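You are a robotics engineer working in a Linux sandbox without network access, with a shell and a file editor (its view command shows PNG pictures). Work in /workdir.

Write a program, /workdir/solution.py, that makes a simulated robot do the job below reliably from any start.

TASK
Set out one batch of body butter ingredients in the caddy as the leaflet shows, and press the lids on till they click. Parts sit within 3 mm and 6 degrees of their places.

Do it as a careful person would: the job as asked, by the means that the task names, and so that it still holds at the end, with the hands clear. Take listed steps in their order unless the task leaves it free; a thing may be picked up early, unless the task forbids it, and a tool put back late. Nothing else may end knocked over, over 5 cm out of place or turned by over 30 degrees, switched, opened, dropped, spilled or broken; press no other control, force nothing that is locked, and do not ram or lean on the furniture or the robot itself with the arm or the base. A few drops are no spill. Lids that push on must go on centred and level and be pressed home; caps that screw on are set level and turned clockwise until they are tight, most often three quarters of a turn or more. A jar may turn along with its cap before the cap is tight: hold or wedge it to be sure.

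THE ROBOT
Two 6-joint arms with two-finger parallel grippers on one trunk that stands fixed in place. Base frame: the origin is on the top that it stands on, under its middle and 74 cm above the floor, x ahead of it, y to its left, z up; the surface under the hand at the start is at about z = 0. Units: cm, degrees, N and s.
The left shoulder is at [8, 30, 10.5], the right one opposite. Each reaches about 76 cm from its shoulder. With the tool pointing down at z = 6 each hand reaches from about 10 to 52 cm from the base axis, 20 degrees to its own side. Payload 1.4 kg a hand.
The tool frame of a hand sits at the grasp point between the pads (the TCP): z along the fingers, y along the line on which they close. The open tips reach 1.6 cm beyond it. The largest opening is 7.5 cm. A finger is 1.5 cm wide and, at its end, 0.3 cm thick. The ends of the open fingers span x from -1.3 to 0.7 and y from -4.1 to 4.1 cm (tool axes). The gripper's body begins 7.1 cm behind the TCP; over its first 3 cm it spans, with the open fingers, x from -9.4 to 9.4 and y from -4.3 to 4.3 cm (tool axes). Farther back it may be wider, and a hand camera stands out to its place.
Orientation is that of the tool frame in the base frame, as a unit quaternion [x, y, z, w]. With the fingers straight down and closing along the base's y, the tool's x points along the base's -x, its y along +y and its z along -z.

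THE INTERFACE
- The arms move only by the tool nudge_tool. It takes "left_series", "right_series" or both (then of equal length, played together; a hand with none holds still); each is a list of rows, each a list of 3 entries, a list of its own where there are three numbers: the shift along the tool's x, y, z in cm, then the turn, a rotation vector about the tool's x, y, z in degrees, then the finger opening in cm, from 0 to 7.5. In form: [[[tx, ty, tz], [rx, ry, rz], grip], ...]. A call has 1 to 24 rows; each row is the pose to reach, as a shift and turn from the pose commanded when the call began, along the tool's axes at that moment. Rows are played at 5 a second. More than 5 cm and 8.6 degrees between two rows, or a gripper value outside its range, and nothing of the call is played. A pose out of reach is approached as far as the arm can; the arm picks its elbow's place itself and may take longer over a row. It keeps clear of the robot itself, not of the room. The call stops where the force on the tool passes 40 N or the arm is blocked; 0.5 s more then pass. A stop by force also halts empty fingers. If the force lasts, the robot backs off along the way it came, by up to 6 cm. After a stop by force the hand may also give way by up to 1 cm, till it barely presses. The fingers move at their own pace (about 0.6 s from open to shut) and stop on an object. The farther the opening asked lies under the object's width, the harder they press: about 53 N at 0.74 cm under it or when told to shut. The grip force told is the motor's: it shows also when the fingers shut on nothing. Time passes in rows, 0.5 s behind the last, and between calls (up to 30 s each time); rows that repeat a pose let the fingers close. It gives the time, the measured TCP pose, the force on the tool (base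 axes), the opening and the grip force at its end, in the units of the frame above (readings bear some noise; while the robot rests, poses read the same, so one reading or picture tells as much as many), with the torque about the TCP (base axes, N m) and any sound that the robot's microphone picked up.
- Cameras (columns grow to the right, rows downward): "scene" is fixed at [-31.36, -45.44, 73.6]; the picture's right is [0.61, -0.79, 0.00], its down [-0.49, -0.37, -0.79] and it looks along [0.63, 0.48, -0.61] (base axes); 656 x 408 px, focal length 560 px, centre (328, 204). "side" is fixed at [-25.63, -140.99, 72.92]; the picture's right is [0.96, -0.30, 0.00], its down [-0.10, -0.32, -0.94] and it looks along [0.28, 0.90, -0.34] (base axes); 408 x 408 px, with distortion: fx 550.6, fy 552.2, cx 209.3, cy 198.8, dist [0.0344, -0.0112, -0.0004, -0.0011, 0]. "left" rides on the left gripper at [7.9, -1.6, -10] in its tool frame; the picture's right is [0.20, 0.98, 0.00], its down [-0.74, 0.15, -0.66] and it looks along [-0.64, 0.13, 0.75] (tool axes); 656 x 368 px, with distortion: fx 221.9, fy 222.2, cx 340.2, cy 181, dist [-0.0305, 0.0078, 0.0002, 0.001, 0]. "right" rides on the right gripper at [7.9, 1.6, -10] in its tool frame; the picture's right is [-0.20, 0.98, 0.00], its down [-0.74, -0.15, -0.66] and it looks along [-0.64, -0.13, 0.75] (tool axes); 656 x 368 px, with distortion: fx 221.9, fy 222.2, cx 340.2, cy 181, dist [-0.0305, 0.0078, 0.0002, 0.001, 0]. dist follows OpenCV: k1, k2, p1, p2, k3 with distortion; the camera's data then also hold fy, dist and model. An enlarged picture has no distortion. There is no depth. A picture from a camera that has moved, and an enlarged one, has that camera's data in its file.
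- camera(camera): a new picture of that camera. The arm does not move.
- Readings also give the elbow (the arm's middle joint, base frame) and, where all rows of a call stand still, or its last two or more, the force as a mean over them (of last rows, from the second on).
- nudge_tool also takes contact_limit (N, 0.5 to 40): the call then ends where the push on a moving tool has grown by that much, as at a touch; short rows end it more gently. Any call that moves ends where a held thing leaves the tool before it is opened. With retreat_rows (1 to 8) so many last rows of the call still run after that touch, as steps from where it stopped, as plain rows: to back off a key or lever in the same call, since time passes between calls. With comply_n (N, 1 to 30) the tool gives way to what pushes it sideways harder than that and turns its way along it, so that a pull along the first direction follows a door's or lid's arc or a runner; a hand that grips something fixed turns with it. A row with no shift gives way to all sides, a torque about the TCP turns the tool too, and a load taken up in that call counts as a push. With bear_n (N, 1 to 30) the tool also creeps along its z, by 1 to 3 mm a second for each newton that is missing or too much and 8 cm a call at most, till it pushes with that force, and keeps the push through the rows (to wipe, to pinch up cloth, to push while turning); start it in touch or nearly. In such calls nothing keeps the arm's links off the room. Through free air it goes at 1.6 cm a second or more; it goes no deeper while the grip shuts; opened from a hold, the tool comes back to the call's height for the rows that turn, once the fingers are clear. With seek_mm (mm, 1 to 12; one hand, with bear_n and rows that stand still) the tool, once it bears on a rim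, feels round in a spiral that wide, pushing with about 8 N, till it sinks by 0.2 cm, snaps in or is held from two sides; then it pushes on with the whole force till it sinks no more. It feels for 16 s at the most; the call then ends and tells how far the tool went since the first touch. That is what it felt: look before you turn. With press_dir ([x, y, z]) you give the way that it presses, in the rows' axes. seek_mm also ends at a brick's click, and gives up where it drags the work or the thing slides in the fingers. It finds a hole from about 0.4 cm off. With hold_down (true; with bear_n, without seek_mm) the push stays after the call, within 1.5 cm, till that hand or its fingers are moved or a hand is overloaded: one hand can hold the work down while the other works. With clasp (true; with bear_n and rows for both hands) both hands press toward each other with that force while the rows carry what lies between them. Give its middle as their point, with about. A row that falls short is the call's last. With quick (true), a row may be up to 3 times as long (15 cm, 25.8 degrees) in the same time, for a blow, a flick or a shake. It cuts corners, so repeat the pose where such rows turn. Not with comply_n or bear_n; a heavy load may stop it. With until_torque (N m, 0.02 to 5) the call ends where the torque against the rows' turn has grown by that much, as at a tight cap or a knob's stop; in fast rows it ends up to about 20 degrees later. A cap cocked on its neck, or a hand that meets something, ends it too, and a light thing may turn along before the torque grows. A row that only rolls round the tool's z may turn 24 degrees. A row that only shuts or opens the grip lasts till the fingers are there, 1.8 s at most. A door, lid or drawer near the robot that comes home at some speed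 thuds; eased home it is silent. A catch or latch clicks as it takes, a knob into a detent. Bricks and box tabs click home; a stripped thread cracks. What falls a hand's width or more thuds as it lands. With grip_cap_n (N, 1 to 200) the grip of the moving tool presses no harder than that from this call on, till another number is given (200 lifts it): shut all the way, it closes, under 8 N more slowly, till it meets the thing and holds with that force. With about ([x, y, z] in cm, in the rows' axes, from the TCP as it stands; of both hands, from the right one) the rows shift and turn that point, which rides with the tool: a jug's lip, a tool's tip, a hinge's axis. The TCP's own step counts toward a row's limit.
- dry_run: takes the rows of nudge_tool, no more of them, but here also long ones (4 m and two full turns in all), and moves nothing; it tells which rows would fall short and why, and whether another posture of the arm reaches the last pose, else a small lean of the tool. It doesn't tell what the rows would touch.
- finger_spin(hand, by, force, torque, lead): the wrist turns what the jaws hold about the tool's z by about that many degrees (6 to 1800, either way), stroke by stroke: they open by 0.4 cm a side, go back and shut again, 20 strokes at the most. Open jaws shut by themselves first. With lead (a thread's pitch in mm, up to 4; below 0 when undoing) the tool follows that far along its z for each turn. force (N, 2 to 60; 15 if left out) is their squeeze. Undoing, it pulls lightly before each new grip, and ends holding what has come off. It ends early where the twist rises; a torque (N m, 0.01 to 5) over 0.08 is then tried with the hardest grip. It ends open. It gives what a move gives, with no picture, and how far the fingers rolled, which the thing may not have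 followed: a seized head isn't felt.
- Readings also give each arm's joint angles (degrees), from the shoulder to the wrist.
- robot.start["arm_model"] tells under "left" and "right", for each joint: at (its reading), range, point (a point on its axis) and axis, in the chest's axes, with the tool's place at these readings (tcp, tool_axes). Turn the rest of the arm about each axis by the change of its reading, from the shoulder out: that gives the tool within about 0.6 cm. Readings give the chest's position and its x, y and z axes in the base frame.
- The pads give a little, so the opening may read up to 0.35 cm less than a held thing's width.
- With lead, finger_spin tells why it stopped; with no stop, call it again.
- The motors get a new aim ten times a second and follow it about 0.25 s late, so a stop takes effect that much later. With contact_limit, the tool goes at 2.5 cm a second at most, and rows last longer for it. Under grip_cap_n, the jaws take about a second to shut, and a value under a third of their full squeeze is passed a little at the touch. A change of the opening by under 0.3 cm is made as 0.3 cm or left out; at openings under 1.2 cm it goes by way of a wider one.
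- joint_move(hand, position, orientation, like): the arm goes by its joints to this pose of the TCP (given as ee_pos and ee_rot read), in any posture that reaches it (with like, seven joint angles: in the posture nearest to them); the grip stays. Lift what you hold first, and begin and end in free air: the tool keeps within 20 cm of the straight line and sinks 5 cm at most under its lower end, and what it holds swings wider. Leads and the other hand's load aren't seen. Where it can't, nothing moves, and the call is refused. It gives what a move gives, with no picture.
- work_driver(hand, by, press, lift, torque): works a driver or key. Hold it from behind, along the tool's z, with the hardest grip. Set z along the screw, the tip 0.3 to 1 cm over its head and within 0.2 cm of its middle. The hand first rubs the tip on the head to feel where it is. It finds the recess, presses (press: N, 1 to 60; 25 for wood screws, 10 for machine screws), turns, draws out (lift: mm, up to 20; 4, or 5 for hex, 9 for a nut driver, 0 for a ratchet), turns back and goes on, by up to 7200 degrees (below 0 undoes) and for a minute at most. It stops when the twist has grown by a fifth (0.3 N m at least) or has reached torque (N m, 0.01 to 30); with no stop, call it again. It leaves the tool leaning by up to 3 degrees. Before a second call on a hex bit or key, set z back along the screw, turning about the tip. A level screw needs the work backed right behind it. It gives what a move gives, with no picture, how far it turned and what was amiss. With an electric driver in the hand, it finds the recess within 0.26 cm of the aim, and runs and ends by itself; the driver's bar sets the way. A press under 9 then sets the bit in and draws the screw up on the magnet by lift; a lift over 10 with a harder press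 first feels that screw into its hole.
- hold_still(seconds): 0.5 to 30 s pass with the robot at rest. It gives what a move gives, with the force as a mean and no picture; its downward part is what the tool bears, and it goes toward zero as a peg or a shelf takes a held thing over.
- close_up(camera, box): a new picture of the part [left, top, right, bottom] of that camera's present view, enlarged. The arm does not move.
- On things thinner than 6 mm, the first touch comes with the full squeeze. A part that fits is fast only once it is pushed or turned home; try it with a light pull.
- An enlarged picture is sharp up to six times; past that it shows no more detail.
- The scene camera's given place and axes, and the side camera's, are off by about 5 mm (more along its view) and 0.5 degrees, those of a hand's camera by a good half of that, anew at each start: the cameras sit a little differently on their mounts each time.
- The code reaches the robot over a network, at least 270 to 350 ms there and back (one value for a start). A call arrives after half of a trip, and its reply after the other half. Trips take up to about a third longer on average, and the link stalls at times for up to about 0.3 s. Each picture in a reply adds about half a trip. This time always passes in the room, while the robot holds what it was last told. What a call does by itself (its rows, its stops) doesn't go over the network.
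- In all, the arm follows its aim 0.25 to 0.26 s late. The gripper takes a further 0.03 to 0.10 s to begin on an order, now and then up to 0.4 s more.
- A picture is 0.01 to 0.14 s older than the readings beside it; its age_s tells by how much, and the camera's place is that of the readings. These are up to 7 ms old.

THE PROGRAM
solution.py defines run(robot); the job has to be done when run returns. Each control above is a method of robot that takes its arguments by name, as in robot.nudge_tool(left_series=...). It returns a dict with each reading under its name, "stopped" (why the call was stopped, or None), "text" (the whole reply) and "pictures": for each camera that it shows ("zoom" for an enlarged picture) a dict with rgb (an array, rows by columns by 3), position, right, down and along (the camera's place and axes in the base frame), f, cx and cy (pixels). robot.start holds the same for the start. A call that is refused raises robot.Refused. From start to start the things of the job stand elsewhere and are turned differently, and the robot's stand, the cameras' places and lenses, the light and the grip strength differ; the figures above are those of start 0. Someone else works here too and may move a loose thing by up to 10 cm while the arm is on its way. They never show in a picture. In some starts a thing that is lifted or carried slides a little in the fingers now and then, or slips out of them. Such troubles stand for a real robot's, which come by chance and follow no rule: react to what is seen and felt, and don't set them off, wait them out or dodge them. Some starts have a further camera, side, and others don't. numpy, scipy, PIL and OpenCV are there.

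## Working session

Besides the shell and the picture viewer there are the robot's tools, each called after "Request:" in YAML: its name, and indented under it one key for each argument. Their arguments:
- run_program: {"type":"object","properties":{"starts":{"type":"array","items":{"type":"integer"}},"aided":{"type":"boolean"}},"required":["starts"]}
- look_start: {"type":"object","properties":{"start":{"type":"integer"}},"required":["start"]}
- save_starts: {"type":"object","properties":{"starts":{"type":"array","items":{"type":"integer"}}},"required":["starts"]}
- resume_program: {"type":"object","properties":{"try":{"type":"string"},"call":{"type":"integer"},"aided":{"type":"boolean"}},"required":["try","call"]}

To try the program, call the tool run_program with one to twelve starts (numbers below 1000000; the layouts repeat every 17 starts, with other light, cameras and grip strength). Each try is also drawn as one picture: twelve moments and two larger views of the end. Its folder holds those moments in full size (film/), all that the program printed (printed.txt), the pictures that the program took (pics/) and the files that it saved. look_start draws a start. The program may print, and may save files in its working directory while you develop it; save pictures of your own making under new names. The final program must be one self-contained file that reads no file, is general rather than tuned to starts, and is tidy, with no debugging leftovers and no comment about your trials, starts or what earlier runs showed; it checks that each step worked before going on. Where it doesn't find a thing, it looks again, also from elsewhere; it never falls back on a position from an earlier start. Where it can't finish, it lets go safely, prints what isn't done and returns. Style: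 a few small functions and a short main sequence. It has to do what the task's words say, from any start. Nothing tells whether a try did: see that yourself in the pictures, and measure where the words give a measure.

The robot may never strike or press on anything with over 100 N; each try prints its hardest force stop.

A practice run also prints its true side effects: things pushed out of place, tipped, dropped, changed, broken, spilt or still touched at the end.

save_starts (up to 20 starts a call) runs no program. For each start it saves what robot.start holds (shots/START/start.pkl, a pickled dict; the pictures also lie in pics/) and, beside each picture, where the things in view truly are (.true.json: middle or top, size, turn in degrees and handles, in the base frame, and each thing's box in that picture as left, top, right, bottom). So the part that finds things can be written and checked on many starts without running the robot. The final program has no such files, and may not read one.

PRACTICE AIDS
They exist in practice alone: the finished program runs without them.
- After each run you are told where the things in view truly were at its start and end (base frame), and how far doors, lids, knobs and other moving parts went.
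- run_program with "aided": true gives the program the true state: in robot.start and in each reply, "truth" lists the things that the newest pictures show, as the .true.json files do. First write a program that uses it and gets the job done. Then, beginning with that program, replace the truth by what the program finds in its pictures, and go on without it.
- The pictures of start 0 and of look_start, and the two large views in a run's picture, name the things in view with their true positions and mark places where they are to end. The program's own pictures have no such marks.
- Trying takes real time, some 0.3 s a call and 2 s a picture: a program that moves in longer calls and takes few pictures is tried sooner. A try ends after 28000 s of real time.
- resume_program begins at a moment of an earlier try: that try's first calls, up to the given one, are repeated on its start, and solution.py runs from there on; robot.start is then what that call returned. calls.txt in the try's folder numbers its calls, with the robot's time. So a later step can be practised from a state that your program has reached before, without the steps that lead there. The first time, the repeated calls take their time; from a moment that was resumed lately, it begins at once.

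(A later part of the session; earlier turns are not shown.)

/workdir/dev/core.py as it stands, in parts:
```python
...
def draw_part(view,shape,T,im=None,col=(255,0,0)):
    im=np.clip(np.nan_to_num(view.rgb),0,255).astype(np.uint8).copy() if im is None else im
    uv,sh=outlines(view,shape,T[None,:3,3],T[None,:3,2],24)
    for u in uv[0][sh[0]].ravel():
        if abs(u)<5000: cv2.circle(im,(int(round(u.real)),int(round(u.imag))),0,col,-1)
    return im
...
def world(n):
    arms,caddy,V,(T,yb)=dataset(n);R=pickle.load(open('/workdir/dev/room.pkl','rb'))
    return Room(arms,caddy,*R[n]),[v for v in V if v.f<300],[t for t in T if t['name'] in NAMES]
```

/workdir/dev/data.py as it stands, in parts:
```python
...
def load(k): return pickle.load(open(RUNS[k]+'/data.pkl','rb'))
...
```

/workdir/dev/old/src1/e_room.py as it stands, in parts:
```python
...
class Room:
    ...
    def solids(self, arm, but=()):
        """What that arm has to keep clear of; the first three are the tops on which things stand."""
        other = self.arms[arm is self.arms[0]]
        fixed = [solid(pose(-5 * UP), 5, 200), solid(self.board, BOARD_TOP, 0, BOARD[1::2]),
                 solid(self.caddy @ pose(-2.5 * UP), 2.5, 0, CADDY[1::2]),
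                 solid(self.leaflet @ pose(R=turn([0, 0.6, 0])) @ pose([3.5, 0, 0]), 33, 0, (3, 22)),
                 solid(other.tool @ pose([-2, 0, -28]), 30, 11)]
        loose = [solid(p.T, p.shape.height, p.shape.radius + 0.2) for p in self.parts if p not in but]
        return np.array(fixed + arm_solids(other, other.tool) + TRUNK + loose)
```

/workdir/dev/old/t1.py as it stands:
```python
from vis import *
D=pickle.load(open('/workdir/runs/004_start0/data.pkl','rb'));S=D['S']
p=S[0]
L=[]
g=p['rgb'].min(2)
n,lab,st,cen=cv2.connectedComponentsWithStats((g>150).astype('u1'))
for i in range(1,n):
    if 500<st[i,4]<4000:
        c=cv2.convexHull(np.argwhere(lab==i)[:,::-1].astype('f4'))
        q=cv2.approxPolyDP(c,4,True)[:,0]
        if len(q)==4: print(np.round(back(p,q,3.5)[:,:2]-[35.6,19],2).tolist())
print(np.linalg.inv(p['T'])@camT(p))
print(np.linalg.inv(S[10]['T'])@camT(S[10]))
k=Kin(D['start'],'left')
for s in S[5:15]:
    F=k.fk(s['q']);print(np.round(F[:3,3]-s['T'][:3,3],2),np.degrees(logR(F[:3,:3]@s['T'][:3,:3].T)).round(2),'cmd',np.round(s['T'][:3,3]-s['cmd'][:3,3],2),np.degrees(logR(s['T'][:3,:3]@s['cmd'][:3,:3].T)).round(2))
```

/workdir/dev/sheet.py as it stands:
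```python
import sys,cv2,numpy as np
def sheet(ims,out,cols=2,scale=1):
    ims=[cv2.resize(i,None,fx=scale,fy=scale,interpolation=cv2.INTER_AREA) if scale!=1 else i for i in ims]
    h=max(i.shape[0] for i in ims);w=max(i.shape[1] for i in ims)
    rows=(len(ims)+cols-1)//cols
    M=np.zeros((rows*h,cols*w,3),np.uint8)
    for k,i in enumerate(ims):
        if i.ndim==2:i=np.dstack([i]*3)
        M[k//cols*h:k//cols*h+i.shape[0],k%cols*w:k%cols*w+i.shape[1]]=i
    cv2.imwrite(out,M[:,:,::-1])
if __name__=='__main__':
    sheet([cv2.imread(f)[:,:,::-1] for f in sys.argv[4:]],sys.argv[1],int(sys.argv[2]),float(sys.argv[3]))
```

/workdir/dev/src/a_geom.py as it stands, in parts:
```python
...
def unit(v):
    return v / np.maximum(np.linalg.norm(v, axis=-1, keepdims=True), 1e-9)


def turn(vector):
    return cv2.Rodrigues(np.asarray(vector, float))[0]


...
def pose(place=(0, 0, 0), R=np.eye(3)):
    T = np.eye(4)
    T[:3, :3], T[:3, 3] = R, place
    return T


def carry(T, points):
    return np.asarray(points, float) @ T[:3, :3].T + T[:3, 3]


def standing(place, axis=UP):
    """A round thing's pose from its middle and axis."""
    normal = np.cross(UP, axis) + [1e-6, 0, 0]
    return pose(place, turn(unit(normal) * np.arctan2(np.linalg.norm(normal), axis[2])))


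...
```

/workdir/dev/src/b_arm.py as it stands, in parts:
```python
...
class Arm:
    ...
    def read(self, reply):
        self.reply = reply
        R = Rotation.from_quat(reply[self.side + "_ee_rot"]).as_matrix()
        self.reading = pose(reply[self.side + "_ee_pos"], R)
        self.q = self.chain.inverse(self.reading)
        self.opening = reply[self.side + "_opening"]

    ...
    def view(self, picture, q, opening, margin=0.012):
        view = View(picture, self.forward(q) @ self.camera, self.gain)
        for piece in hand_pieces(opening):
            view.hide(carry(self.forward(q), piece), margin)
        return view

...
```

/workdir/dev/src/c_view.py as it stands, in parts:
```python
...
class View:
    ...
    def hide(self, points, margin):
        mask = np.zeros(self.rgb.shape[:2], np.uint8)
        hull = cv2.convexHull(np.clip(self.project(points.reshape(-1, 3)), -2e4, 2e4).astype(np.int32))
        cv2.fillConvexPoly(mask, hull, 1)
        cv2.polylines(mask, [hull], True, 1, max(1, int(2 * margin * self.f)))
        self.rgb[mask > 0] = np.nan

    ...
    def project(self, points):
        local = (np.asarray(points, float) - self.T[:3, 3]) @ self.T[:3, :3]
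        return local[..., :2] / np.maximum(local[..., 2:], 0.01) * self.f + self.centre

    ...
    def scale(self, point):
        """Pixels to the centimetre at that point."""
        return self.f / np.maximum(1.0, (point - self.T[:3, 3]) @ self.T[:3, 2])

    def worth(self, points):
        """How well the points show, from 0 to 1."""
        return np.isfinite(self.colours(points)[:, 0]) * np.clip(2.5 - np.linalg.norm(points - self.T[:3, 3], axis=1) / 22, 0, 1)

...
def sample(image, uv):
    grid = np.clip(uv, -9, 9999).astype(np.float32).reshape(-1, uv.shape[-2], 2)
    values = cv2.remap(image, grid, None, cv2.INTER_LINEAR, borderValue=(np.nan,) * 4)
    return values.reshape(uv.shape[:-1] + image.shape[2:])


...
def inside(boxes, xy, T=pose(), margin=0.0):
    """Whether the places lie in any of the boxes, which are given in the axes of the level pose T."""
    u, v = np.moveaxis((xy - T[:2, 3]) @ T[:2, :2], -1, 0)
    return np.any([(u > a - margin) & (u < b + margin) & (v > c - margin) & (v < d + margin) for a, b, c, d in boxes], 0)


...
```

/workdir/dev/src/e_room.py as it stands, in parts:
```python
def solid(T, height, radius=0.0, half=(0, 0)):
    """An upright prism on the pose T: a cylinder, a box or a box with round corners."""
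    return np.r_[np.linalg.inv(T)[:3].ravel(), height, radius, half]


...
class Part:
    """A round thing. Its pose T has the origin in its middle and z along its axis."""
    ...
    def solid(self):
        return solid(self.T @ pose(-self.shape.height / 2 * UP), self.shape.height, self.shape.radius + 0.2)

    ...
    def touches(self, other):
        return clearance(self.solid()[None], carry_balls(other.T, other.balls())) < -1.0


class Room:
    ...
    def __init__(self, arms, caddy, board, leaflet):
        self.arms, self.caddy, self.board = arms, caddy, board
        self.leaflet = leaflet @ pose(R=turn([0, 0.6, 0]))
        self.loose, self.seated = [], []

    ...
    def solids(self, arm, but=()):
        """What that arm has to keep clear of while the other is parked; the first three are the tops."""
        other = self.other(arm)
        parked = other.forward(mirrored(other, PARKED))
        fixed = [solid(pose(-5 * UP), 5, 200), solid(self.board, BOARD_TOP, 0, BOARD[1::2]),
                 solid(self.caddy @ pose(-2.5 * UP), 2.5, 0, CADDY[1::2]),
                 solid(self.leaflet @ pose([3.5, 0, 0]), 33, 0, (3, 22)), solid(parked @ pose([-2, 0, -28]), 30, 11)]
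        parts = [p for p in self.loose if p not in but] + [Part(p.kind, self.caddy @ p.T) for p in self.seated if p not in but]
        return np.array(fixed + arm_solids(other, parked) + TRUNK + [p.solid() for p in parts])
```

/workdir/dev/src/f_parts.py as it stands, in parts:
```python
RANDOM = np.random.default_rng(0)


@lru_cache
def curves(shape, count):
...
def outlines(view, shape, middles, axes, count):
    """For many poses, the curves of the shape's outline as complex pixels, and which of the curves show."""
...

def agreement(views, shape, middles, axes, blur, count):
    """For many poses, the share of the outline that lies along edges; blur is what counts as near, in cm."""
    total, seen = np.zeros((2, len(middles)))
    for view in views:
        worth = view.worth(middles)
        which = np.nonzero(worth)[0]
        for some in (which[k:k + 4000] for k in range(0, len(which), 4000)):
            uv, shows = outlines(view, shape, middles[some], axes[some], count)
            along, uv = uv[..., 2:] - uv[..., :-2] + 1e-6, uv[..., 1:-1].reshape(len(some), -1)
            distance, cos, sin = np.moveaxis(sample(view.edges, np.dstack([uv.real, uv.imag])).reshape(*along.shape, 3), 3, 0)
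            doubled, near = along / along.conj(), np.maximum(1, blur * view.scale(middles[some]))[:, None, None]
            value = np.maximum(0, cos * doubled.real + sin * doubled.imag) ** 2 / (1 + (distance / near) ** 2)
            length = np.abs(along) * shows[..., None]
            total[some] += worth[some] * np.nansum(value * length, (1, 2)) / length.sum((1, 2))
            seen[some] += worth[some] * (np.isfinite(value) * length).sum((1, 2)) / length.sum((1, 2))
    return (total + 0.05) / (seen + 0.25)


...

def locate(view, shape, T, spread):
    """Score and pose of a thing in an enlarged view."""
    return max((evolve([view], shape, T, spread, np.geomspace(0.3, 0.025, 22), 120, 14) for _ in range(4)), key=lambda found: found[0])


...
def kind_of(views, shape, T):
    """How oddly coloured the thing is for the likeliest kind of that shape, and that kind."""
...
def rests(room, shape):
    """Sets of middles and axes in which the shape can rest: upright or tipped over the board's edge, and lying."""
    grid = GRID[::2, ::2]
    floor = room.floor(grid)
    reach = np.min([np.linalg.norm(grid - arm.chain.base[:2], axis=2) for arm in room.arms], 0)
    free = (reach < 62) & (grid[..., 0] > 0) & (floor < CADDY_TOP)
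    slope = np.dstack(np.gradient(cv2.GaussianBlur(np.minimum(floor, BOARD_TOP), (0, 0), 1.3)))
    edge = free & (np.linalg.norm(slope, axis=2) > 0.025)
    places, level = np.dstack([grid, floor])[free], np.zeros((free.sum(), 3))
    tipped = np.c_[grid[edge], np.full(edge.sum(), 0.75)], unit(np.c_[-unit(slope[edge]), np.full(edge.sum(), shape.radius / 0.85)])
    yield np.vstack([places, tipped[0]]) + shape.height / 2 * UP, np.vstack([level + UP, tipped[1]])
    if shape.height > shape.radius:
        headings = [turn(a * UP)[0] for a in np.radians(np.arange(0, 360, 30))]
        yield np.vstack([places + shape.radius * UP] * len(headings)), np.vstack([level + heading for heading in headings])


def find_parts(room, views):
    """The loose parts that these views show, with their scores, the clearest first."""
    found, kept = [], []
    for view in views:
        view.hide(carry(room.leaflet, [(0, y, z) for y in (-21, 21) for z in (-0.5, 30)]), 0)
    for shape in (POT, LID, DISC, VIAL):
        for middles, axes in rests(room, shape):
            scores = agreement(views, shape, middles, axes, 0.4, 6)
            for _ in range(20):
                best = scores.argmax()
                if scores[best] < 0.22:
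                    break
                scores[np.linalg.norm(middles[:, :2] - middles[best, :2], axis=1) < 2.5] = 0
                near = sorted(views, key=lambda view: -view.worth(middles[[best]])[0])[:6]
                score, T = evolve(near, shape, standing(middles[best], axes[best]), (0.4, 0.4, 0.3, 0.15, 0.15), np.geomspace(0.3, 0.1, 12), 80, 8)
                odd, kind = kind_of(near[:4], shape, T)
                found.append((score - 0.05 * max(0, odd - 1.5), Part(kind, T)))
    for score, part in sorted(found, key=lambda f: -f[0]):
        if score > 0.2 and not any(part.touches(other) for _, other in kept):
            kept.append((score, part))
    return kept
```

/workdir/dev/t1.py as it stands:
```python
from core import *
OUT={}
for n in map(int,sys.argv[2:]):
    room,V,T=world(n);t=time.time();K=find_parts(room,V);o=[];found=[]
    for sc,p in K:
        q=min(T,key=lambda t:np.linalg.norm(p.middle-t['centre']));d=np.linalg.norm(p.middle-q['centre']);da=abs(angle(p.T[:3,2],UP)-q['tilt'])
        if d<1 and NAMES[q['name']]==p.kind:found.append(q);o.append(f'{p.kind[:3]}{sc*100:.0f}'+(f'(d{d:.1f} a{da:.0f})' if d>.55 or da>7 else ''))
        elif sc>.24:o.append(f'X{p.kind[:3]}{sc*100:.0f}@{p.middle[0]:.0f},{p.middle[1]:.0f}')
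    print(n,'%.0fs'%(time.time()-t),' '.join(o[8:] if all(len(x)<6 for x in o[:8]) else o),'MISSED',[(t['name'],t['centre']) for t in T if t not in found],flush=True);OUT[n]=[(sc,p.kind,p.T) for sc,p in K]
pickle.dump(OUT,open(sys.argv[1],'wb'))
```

```bash
cd /workdir/dev; cat > ed.py <<'E'
def sub(f,a,b):
    f='/workdir/dev/src/'+f if '/' not in f else f
    s=open(f).read();assert s.count(a)==1,(f,s.count(a),a);open(f,'w').write(s.replace(a,b))
E
python3 - <<'E'
from ed import sub
sub('c_view.py','''    grid = np.clip(uv, -9, 9999).astype(np.float32).reshape(-1, uv.shape[-2], 2)
    values = cv2.remap(image, grid, None, cv2.INTER_LINEAR, borderValue=(np.nan,) * 4)
    return values.reshape(uv.shape[:-1] + image.shape[2:])''','''    grid = np.resize(np.clip(uv, -9, 9999).astype(np.float32), (uv.size // 256 + 1, 128, 2))
    values = cv2.remap(image, grid, None, cv2.INTER_LINEAR, borderValue=(np.nan,) * 4)
    return values.reshape(-1, 3)[:uv.size // 2].reshape(*uv.shape[:-1], 3)''')
sub('f_parts.py','''uv[..., 1:-1].reshape(len(some), -1)
            distance, cos, sin = np.moveaxis(sample(view.edges, np.dstack([uv.real, uv.imag])).reshape(*along.shape, 3), 3, 0)''','''uv[..., 1:-1]
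            distance, cos, sin = np.moveaxis(sample(view.edges, np.stack([uv.real, uv.imag], 3)), 3, 0)''')
E
python3 t1.py /tmp/k1 4 10 15 0 1 2 3 5 6 > /tmp/o1 & python3 t1.py /tmp/k2 7 8 9 11 12 13 14 16; wait; cat /tmp/o1
```

```text
7 9s lid52 lav51 clo49 tea48 pot47 lid45 lid43 Xcoc38@47,-8 pot38(d0.6 a3) Xcoc33@48,-14 Xpot33@1,-38 Xpot32@1,40 Xclo31@17,-60 Xclo30@0,-45 Xpot27@12,-65 Xclo26@3,-60 Xpot25@15,38 Xpot25@45,18 Xpot24@0,2 MISSED []
8 8s coc58 lid58(d0.6 a1) coc57 coc55 she54 tea53 lid52 coc52 bee51 clo50 pot49 she46(d0.3 a11) lav45 pot45 lid44 Xpot40@44,-17 Xcoc36@45,0 Xcoc35@45,-4 Xpot32@1,40 Xclo28@1,-40 Xclo27@63,20 Xclo26@7,-68 Xlid26@46,-12 Xclo25@15,-68 MISSED [('small glass pot', [41.9, -18.9, 2.9])]
9 8s lid52 pot52 pot51 coc50 bee50 tea50 pot46 lav42 Xcoc39@45,3 Xcoc38@45,-6 Xcoc37@45,0 Xpot31@12,-69 Xpot30@9,-42 Xclo27@28,-69 Xclo27@1,-44 Xpot25@3,40 Xpot24@61,-20 MISSED []
11 8s lav47 pot47 she47 coc46 lid44 Xpot43@57,22 coc42 pot39 lid36 Xcoc28@46,-3 Xpot28@1,41 Xclo28@2,-45 Xpot26@8,38 Xclo26@15,-69 Xclo26@1,-39 Xpot25@1,-2 Xpot24@19,-65 MISSED []
12 9s clo54 lid51 pot50 lid48 lav47 pot44 Xpot43@45,-8 lid42 Xpot29@5,-11 Xcoc28@48,-14 Xclo28@29,-64 Xpot27@8,-38 Xclo27@17,-64 Xpot26@2,-42 Xpot26@25,2 Xclo25@1,43 Xpot25@0,-2 Xclo25@2,-46 MISSED [('small glass pot', [43.3, -10.8, 2.9])]
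13 8s tea51 pot49 lav48 pot47 lid46 Xpot43@46,-14 lid43 bee41 Xpot34@8,42 Xpot32@2,43 Xclo27@2,-45 Xcoc27@52,17 Xpot27@24,-4 Xpot26@12,-70 Xpot26@24,2 Xclo25@1,47 Xpot25@0,-3 Xpot24@2,-40 MISSED [('small glass pot', [43.8, -15.9, 2.9])]
14 9s lid54 lav53 tea50 pot47 lid47 pot46 clo46 Xpot44@45,-8 Xcoc42@45,4 Xcoc36@45,-0 Xcoc34@47,-13 Xpot31@8,42 Xpot28@2,44 Xpot27@27,3 Xpot27@1,-38 Xclo26@15,-59 Xpot25@0,-2 Xclo24@4,-59 MISSED [('small glass pot', [42.6, -10.5, 2.9])]
16 9s bee74 she73 she65(d0.8 a4) coc65(d0.6 a4) coc63(d0.6 a2) coc62(d0.7 a20) clo58 coc56 tea54 lid51 lid50 lav50 pot48 pot48 pot47 lid44 Xpot42@-0,-41 Xcoc41@47,51 Xpot36@45,19 Xlid34@46,37 Xpot34@9,42 Xpot32@7,-42 Xpot31@29,35 Xpot30@49,10 Xpot29@0,-14 Xclo26@1,43 Xpot25@1,3 Xpot25@0,-2 Xpot24@15,48 Xclo24@2,-49 MISSED []
4 8s she62(d0.2 a7) coc62 she60 coc59 coc56 lid55 coc53 clo53 lid52 pot50 lid48 pot48 Xbee43@45,64 pot42 tea38 lav37 Xpot31@1,-37 Xpot31@1,-43 Xpot30@8,42 Xpot29@28,33 Xpot27@3,43 Xpot26@46,18 Xcoc26@34,61 Xpot26@8,-38 Xcoc24@45,35 MISSED [('beeswax disc', [43.8, 63.1, 1.3])]
10 8s bee65 she59 coc58 she56(d0.1 a11) coc56 coc55 coc53 lid51 lid51(d0.6 a1) pot51 pot51 clo50 lav50 lid49(d0.6 a1) Xpot42@45,-13 tea42 Xpot41@51,25 Xpot34@18,2 Xcoc30@48,-18 Xclo29@18,-64 Xpot26@27,-2 Xclo26@0,43 Xpot25@0,-2 Xclo25@1,-45 MISSED [('small glass pot', [42.6, -15.5, 2.9])]
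15 9s tea53 lid51 Xpot51@45,-6 lav50 pot49 clo48 pot46 lid44 Xpot37@1,-46 Xcoc34@46,-12 Xclo33@17,-59 Xcoc31@47,29 Xpot31@2,-38 Xpot29@8,-38 Xlid28@45,3 Xpot25@27,3 Xclo25@28,-59 Xpot24@3,40 Xpot24@0,-3 MISSED [('small glass pot', [42.5, -9.4, 2.9])]
0 8s lid51 she48 pot45 lid44 lav44 pot41 lid38(d0.5 a8) Xpot37@47,-46 pot32 Xlid29@46,30 Xpot28@2,-41 Xcoc27@46,13 Xpot26@2,42 MISSED []
1 8s lav52 pot52 pot50 coc49 she49(d0.2 a9) lid48 coc46 pot42 Xcoc28@47,-23 Xclo26@12,-69 Xpot26@29,3 Xclo26@25,-69 Xpot25@1,-2 Xpot24@46,-9 Xpot24@2,-41 MISSED []
2 8s clo53 coc53 coc52 pot50 lid50 lav49 pot49 pot45 Xlid33@45,-3 Xpot31@12,-70 Xpot28@46,4 Xpot27@23,-70 Xpot27@1,-2 Xpot26@1,42 Xclo26@34,-69 Xpot24@2,-42 MISSED []
3 9s pot58 lid56(d0.6 a3) coc56 lid55 pot52 lid51 lav51 tea50 pot48 coc48(d0.6 a4) she48 clo46 she41 coc40(d0.6 a6) bee40 coc36(d0.1 a12) Xpot33@44,-3 Xpot31@8,-42 Xpot31@46,9 Xpot30@53,25 Xpot30@4,-44 Xpot30@1,39 Xpot27@0,3 Xclo26@12,-69 Xlid26@46,-8 Xpot26@-0,-2 Xpot25@1,-41 Xpot24@44,1 MISSED []
5 8s lav53 pot53 lid52 she48 pot48 clo47 tea46 pot43 Xlid32@44,1 Xpot32@8,42 Xclo30@15,-69 Xclo29@64,19 Xpot29@1,40 Xpot28@46,16 Xclo27@1,-46 Xclo27@35,-69 Xpot26@8,-38 Xpot25@2,-40 MISSED []
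6 8s pot51 coc50 lid49 bee49 she46 Xcoc44@47,-16 lav41 coc39 pot36(d0.6 a92) Xpot33@17,1 Xpot29@27,3 Xclo29@14,-70 Xpot28@45,-10 Xpot28@1,40 Xpot27@0,-41 Xpot27@27,-1 Xpot27@8,-38 Xclo26@25,-69 Xpot26@0,-2 MISSED []
```

```bash
cd /workdir/dev; cat > t2.py <<'E'
from core import *
K={**pickle.load(open('/tmp/k1','rb')),**pickle.load(open('/tmp/k2','rb'))}
ims=[]
for n,pt in((14,(44,-9,3)),(6,(47,-16,2))):
    room,V,T=world(n);print(room.leaflet[:3,3],[(t['name'],t['centre'],t['tilt']) for t in T if t['centre'][0]>41])
    for v in sorted(V,key=lambda v:-v.worth(np.array([pt],float))[0])[:6]:
        im=np.clip(np.nan_to_num(v.rgb),0,255).astype('u1').copy()
        cv2.polylines(im,[np.clip(v.project(carry(room.leaflet,[(0,-21,-.5),(0,21,-.5),(0,21,10),(0,-21,10)])),-3000,3000).astype(np.int32)],True,(0,0,255))
        for sc,k,P in K[n]:
            if sc>.33:draw_part(v,KINDS[k][0],P,im)
        ims.append(cv2.resize(cv2.getRectSubPix(im,(200,160),tuple(map(float,v.project(np.array(pt,float))))),None,fx=2,fy=2,interpolation=cv2.INTER_NEAREST))
sheet(ims,'/workdir/v/a.png',4)
E
python3 t2.py
```

```text
[48.8  8.6  0. ] [('small glass pot', [42.6, -10.5, 2.9], 0), ('shea butter disc', [44.1, 29.0, 1.8], 0), ('coconut oil disc', [42.1, 42.9, 1.4], 27), ('pot lid', [47.4, -21.2, 1.7], 0), ('cocoa butter disc', [44.1, 36.5, 1.8], 0)]
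[50.  -3.8  0. ] [('small glass pot', [45.6, -18.2, 2.9], 0), ('shea butter disc', [46.4, 3.6, 1.8], 0), ('pot lid', [46.3, -34.5, 1.4], 18), ('cocoa butter disc', [44.1, 26.5, 1.8], 0)]
```

View /workdir/v/a.png

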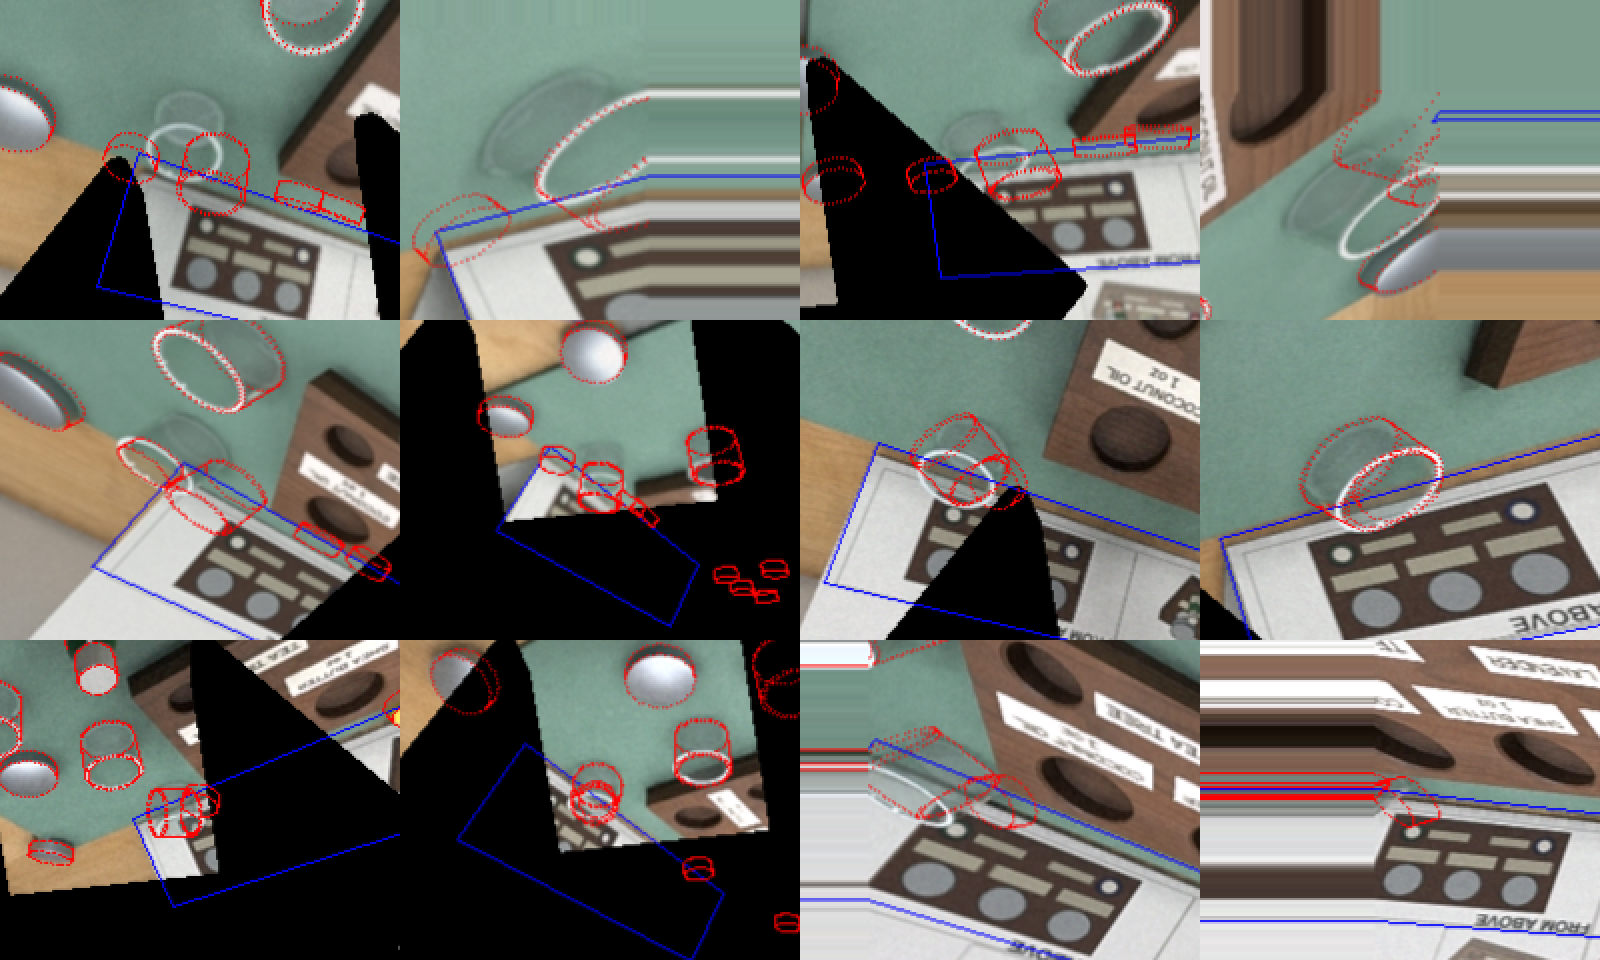

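```bash
cd /workdir/dev; python3 - <<'E'
from ed import sub
s=open('src/f_parts.py').read()
a=s.index('def agreement');b=s.index('def locate')
s=s[:a]+'''def agreement(view, shape, middles, axes, blur, count):
    """For many poses, the share of the outline that lies along edges; blur is what counts as near, in cm."""
    uv, shows = outlines(view, shape, middles, axes, count)
    along, uv = uv[..., 2:] - uv[..., :-2] + 1e-6, uv[..., 1:-1]
    distance, cos, sin = np.moveaxis(sample(view.edges, np.stack([uv.real, uv.imag], 3)), 3, 0)
    doubled, near = along / along.conj(), np.maximum(1, blur * view.scale(middles))[:, None, None]
    value = np.maximum(0, cos * doubled.real + sin * doubled.imag) ** 2 / (1 + (distance / near) ** 2)
    return np.average(np.nan_to_num(value, nan=CHANCE), (1, 2), np.abs(along) * shows[..., None])


def evolve(views, shape, T, spread, blurs, size, count):
    """Searches round the pose T; spread is that of the shift and of the axis, in T's axes. Gives score and pose."""
    tries = np.vstack([np.zeros(5), RANDOM.normal(size=(4 * size, 5))])
    for blur in blurs:
        shifts, axes = tries[:, :3] * spread[:3], unit(np.c_[tries[:, 3:] * spread[3:], np.ones(len(tries))])
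        scores = np.mean([agreement(view, shape, carry(T, shifts), axes @ T[:3, :3].T, blur, count) for view in views], 0)
        order = np.argsort(0.004 * (tries ** 2).sum(1) - scores)[:size // 4]
        a, b, c = tries[RANDOM.choice(order, (3, size))]
        tries = np.vstack([tries[order], a + 0.6 * (b - c) + 0.1 * blur * RANDOM.normal(size=a.shape)])
    return scores[order[0]], T @ standing(shifts[order[0]], axes[order[0]])


'''+s[b:]
a=s.index('def find_parts')
s=s[:a]+'''def likely_poses(views, shape, middles, axes):
    """Those of the given poses that agree best with the views, well apart."""
    total, seen = np.zeros((2, len(middles)))
    for view in views:
        worth = view.worth(middles)
        which = np.nonzero(worth)[0]
        for some in (which[k:k + 4000] for k in range(0, len(which), 4000)):
            total[some] += worth[some] * agreement(view, shape, middles[some], axes[some], 0.4, 6)
        seen += worth
    scores = (total + CHANCE / 2) / (seen + 0.5)
    for _ in range(20):
        best = scores.argmax()
        if scores[best] > 0.22:
            yield standing(middles[best], axes[best])
        scores[np.linalg.norm(middles[:, :2] - middles[best, :2], axis=1) < 2.5] = 0


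def find_parts(room, views):
    """The loose parts that these views show, with their scores, the clearest first."""
    found, kept = [], []
    if MASK:
      for view in views:
        view.hide(carry(room.leaflet, [(0, y, z) for y in (-21, 21) for z in (MASK, 30)]), 0)
    for shape in (POT, LID, DISC, VIAL):
        for T in (T for poses in rests(room, shape) for T in likely_poses(views, shape, *poses)):
            worth = np.array([view.worth(carry(T, 2.5 * np.vstack([np.eye(3), -np.eye(3)]))).mean() for view in views])
            near = [views[k] for k in np.argsort(-worth)[:6] if worth[k] > worth.max() / 3]
            score, T = evolve(near, shape, T, (0.4, 0.4, 0.3, 0.15, 0.15), np.geomspace(0.3, 0.1, 12), 80, 8)
            odd, kind = kind_of(near[:4], shape, T)
            found.append((score - 0.05 * max(0, odd - 1.5) - 0.15 / len(near), Part(kind, T)))
    for score, part in sorted(found, key=lambda f: -f[0]):
        if score > 0.2 and not any(part.touches(other) for _, other in kept):
            kept.append((score, part))
    return kept
'''
s=s.replace('RANDOM = np.random.default_rng(0)\n','RANDOM = np.random.default_rng(0)\nCHANCE = 0.15  # the share of an outline that meets edges where there is no such thing\nMASK=float(os.environ.get("MASK",0))\n')
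open('src/f_parts.py','w').write(s)
E
sed -i "s/' '.join(o\[8:\] if all(len(x)<6 for x in o\[:8\]) else o)/' '.join([x for i,x in enumerate(o) if i>11 or len(x)>5])/; s/elif sc>.24/elif sc>.27/" t1.py
L="0 1 2 3 4 5 6 7 8 9 10 11 12 13 14 15 16"; MASK=0 python3 t1.py /tmp/k1 $L > /tmp/o1 & MASK=0.01 python3 t1.py /tmp/k2 $L; wait; echo; cat /tmp/o1
```

```text
0 8s she46(d0.3 a8) pot39 lid37 pot36 MISSED [('small glass pot', [45.2, -1.4, 2.9])]
1 8s coc45 she43 lav43 pot34 MISSED []
2 8s coc48 pot46 pot43 pot41 MISSED []
3 8s lid53(d0.6 a2) she46(d0.6 a2) coc45(d0.7 a4) she40 bee39 coc34(d0.6 a6) coc33 MISSED []
4 7s Xbee44@45,64 tea39 pot36 Xpot33@28,33 lav27 MISSED [('beeswax disc', [43.8, 63.1, 1.3])]
5 8s coc43 tea42 lav41 pot32 MISSED []
6 8s coc37 she36(d0.4 a9) lav29 Xpot29@27,3 pot25 MISSED []
7 8s lid42(d0.4 a7) lid41 pot40 pot31 MISSED []
8 7s lid60(d0.6 a1) pot42 lav39 she37 pot29 MISSED []
9 8s pot42 she41 pot41 lav36 MISSED []
10 8s lid48(d0.6 a1) lid46(d0.6 a1) tea40 pot39 pot35 MISSED []
11 8s coc40(d0.6 a2) lid39 she38 pot35 Xcoc33@47,-31 MISSED [('pot lid', [48.2, -31.9, 1.5])]
12 8s pot42 lid40 lav39 pot29 MISSED []
13 8s bee42 lid42 lid41 pot27 MISSED []
14 8s lid39 pot39 clo38 pot34 MISSED []
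15 8s clo45 pot43 lid39 pot32 MISSED []
16 7s coc62(d0.7 a5) she60(d0.9 a4) coc57(d0.7 a20) pot44 lid44 pot43 lid39 Xlid34@48,50 Xpot31@29,36 MISSED []

0 8s Xlid52@50,2 Xlid43@45,26 lid42 lav40 Xcoc40@49,26 Xcoc39@50,17 pot39 lid37 Xlid37@50,21 Xcoc36@47,9 Xlid36@49,-4 pot36 Xlid34@46,19 Xclo30@54,21 Xcoc30@46,15 pot29(d0.3 a7) MISSED []
1 8s Xcoc45@49,2 coc45 Xcoc45@49,-2 Xcoc44@49,-9 she43 Xlid43@49,12 Xcoc43@49,7 lav43 pot42 Xlid38@49,-18 Xclo32@53,-15 Xcoc28@46,-6 Xpot28@53,-21 Xpot27@29,3 MISSED []
2 8s Xlid49@51,-8 lav48 Xcoc48@49,-4 coc48 pot46 pot43 Xlid43@49,4 pot43 Xcoc41@49,10 Xlid39@46,-0 Xlid37@49,19 Xpot34@45,-9 Xpot33@56,14 Xcoc31@49,-16 Xpot31@45,8 Xcoc28@50,-12 MISSED []
3 8s lid52(d0.6 a2) she46(d0.6 a2) Xlid45@49,-7 Xlid41@49,-0 Xcoc41@49,23 clo41 she40 bee39 Xlid38@50,11 Xcoc38@47,4 coc33 Xclo32@54,14 Xlid32@50,17 coc32 MISSED []
4 8s coc57(d0.7 a3) Xlid46@46,31 Xcoc45@50,37 pot45 Xlid45@46,39 Xpot44@50,43 Xcoc43@50,17 pot41 bee41 Xlid41@49,23 Xcoc40@47,26 tea39 Xpot31@56,12 Xclo27@53,37 lav27 MISSED []
5 8s Xpot46@50,-9 coc43 she42(d0.8 a1) lav42 tea41 Xlid39@46,1 Xpot39@50,-15 pot38 Xlid36@48,6 Xcoc36@49,-3 Xlid31@49,11 Xpot29@51,-20 Xclo28@54,12 MISSED []
6 8s Xcoc45@49,10 coc43 Xcoc42@49,-6 Xlid41@50,5 coc37 pot36 Xcoc35@49,14 Xlid33@50,-10 Xlid32@47,-1 lav30 Xpot29@27,3 Xlid28@50,-23 MISSED []
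7 8s Xlid50@49,-4 Xlid46@46,1 pot45 lid43(d0.4 a7) Xcoc43@49,25 clo43 lid42 Xcoc41@49,3 pot40 Xcoc38@49,21 Xcoc38@48,6 Xcoc37@49,-8 Xlid33@50,16 pot33 MISSED []
8 8s lid60(d0.6 a1) Xlid50@49,-10 coc44 she42 pot42 Xlid41@46,2 Xcoc40@50,7 lav40 Xcoc34@49,-15 pot33 Xlid32@46,-5 Xpot31@48,10 MISSED []
9 8s Xcoc51@46,-6 Xlid47@49,-13 tea47 pot46 coc46 Xcoc46@50,-8 pot46 Xlid43@46,-1 pot42 Xlid41@46,6 Xcoc39@50,7 lav36 MISSED []
10 8s Xlid58@50,-3 Xcoc50@50,13 lid49(d0.7 a0) Xlid47@46,1 clo47 pot47 lid46(d0.7 a0) tea40 Xcoc39@49,-10 pot38 Xcoc37@48,20 pot36 Xlid36@47,9 Xclo31@53,12 Xclo30@53,-2 MISSED []
11 8s Xlid54@48,13 Xlid47@49,-2 Xcoc44@48,-6 pot43 Xlid42@48,20 tea41 coc40 Xcoc40@48,8 Xpot40@52,-15 she39 lid39 Xcoc37@48,5 pot36 Xcoc34@49,-10 Xcoc33@47,-31 Xclo32@55,14 Xclo32@53,-4 Xcoc27@47,2 MISSED [('pot lid', [48.2, -31.9, 1.5])]
12 8s Xcoc53@50,-3 Xcoc50@54,16 lid48 pot47 pot43 Xcoc42@49,20 lid39 lav39 Xlid39@49,26 Xlid38@50,4 pot36 Xpot34@48,-1 Xlid30@50,15 MISSED []
13 8s Xcoc49@49,-3 Xlid45@50,4 pot44 lav43 Xpot43@50,12 bee42 Xlid42@49,-20 lid42 Xcoc41@49,-9 lid41 Xpot41@50,-13 pot30 MISSED []
14 9s Xlid57@49,1 pot45 Xcoc42@49,17 Xlid40@48,-5 Xcoc40@49,23 pot39 lid39 Xcoc39@46,4 clo39 pot38 Xcoc38@49,27 Xlid37@46,19 Xcoc37@46,8 Xclo31@54,19 Xclo29@53,3 MISSED []
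15 9s Xlid52@50,2 lav46 clo45 Xlid43@50,18 pot43 Xcoc42@46,0 Xcoc40@48,-5 lid39 Xlid38@50,24 Xlid38@46,7 pot37 MISSED []
16 8s coc62(d0.7 a5) she60(d0.9 a4) coc57(d0.8 a19) Xlid55@50,21 tea45 pot44 pot44 lid43 Xlid43@50,36 Xcoc43@49,25 lid39 Xcoc38@50,17 Xpot37@50,44 Xpot37@54,27 Xpot33@29,35 Xcoc32@47,32 Xpot28@54,38 Xclo27@54,19 MISSED []
```

```bash
cd /workdir/dev; python3 - <<'E'
from ed import sub
sub('f_parts.py','''    return np.average(np.nan_to_num(value, nan=CHANCE), (1, 2), np.abs(along) * shows[..., None])''','''    length = np.abs(along) * shows[..., None]
    rareness = 1 - MASK * (doubled.conj() * np.average(doubled, (1, 2), length, keepdims=True)).real  # straight lines count less
    return np.average(np.nan_to_num(value, nan=CHANCE), (1, 2), length * np.maximum(rareness,.02))''')
sub('f_parts.py','''    if MASK:
      for view in views:
        view.hide(carry(room.leaflet, [(0, y, z) for y in (-21, 21) for z in (MASK, 30)]), 0)
''','')
sub('f_parts.py','''(floor < CADDY_TOP)''','''(floor < CADDY_TOP) & ~inside([(-shape.radius, 99, -21, 21)], grid, room.leaflet)''')
sub('e_room.py','''        self.arms, self.caddy, self.board = arms, caddy, board
        self.leaflet = leaflet @ pose(R=turn([0, 0.6, 0]))
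''','''        self.arms, self.caddy, self.board, self.leaflet = arms, caddy, board, leaflet
''')
sub('e_room.py','solid(self.leaflet @ pose([3.5, 0, 0]), 33','solid(self.leaflet @ pose(R=turn([0, 0.6, 0])) @ pose([3.5, 0, 0]), 33')
E
L="0 1 2 3 4 5 6 7 8 9 10 11 12 13 14 15 16"; MASK=1 python3 t1.py /tmp/k1 $L > /tmp/o1 & MASK=1.4 python3 t1.py /tmp/k2 $L; wait; echo; cat /tmp/o1
```

```text
0 9s pot36 pot32 lid31 Xcoc28@50,32 pot26(d0.3 a8) MISSED []
1 8s pot41 she40 lid39 pot38 Xpot35@24,-69 Xpot29@9,-38 Xpot28@34,-69 MISSED []
2 8s pot42 pot40 pot39 lid36 Xpot33@25,-70 Xpot31@30,-70 MISSED []
3 8s she42(d0.6 a3) pot39 bee35 Xpot33@24,-70 coc32(d0.3 a12) coc32(d0.5 a8) Xpot30@9,-37 Xpot29@34,-70 MISSED []
4 8s coc52(d0.8 a2) bee41(d0.7 a7) tea38 lid38 pot35 Xpot34@45,37 Xpot28@50,52 lav28(d0.4 a9) Xpot28@46,24 MISSED []
5 8s tea43 coc42 pot40 pot34 Xpot31@25,-70 Xcoc30@50,22 Xpot30@31,-70 Xpot30@9,-38 Xpot29@16,-70 Xpot28@9,38 MISSED []
6 8s coc35 lid34(d0.7 a7) pot32 Xpot29@9,-38 lav29 Xpot28@20,-70 Xpot27@34,-49 MISSED []
7 8s lid39 pot36 lid35(d0.5 a8) Xpot32@16,-60 Xpot29@24,-60 pot29 Xpot28@30,-60 MISSED []
8 8s lid50(d0.6 a1) she38 pot37 pot37 pot30 Xpot27@27,-69 MISSED []
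9 8s pot42 pot40 pot38 lav37 Xpot32@24,-70 Xpot30@30,-69 Xpot28@16,-69 MISSED []
10 8s lid46(d0.6 a1) lid44(d0.7 a0) pot42 tea38 pot38 Xpot35@17,-64 pot33 Xpot28@9,-38 MISSED []
11 8s coc41(d0.6 a2) pot38 lid38 pot34 lid32(d0.9 a3) Xpot31@9,-37 Xcoc30@51,25 Xpot28@24,-69 Xpot27@31,-68 MISSED []
12 9s lav39 lid39 pot37 Xpot33@51,31 pot30 Xpot30@24,-65 MISSED []
13 8s lid41 pot40 bee37 Xpot31@9,38 Xpot30@8,-38 pot28 MISSED []
14 8s pot39 pot35 lid35 pot31 Xpot29@17,-60 Xpot28@51,32 Xpot28@9,-38 MISSED []
15 8s lid43 pot38 Xpot33@15,-60 pot33 lid32(d0.7 a4) Xpot31@9,-38 Xpot28@23,-60 Xpot27@50,32 MISSED []
16 8s coc56(d0.7 a5) coc48(d0.7 a18) pot39 pot38 she33(d0.7 a41) Xpot31@45,40 Xpot29@9,38 lid28 Xpot28@31,75 MISSED []

0 8s coc40(d0.5 a22) pot37 lid33 pot33 pot27(d0.3 a8) MISSED []
1 9s pot43 lid42 she41 pot39 MISSED []
2 9s pot43 lid43 pot40 pot40 MISSED []
3 8s lid46(d0.4 a7) coc44(d0.6 a3) she40 bee37 coc32(d0.6 a6) coc32(d0.2 a9) MISSED []
4 8s coc54(d0.7 a3) tea38 pot37 bee37 lav28(d0.4 a9) MISSED []
5 8s coc43 tea42 lav39 pot35 MISSED []
6 8s coc40 coc36 pot33 lav29 MISSED []
7 8s lid40 lid38(d0.4 a7) pot37 pot30 MISSED []
8 8s lid54(d0.6 a1) lav40 pot39 pot38 pot31 MISSED []
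9 8s pot44 pot42 pot40 lav37 Xlid29@46,-5 MISSED []
10 8s lid47(d0.6 a0) lid45(d0.7 a0) pot44 tea39 pot38 pot34 MISSED []
11 9s she39 lid38 pot34 lid31(d0.7 a1) MISSED []
12 9s pot39 lav39 lid38 pot32 MISSED []
13 8s lid41 lid40 bee39 pot29 MISSED []
14 9s clo39 lid37 pot37 pot34 MISSED []
15 8s lid44 pot40 lid35 pot34 MISSED []
16 8s coc58(d0.7 a5) she55(d0.7 a2) coc52(d0.7 a19) lid42 pot41 pot41 lid32 MISSED []
```

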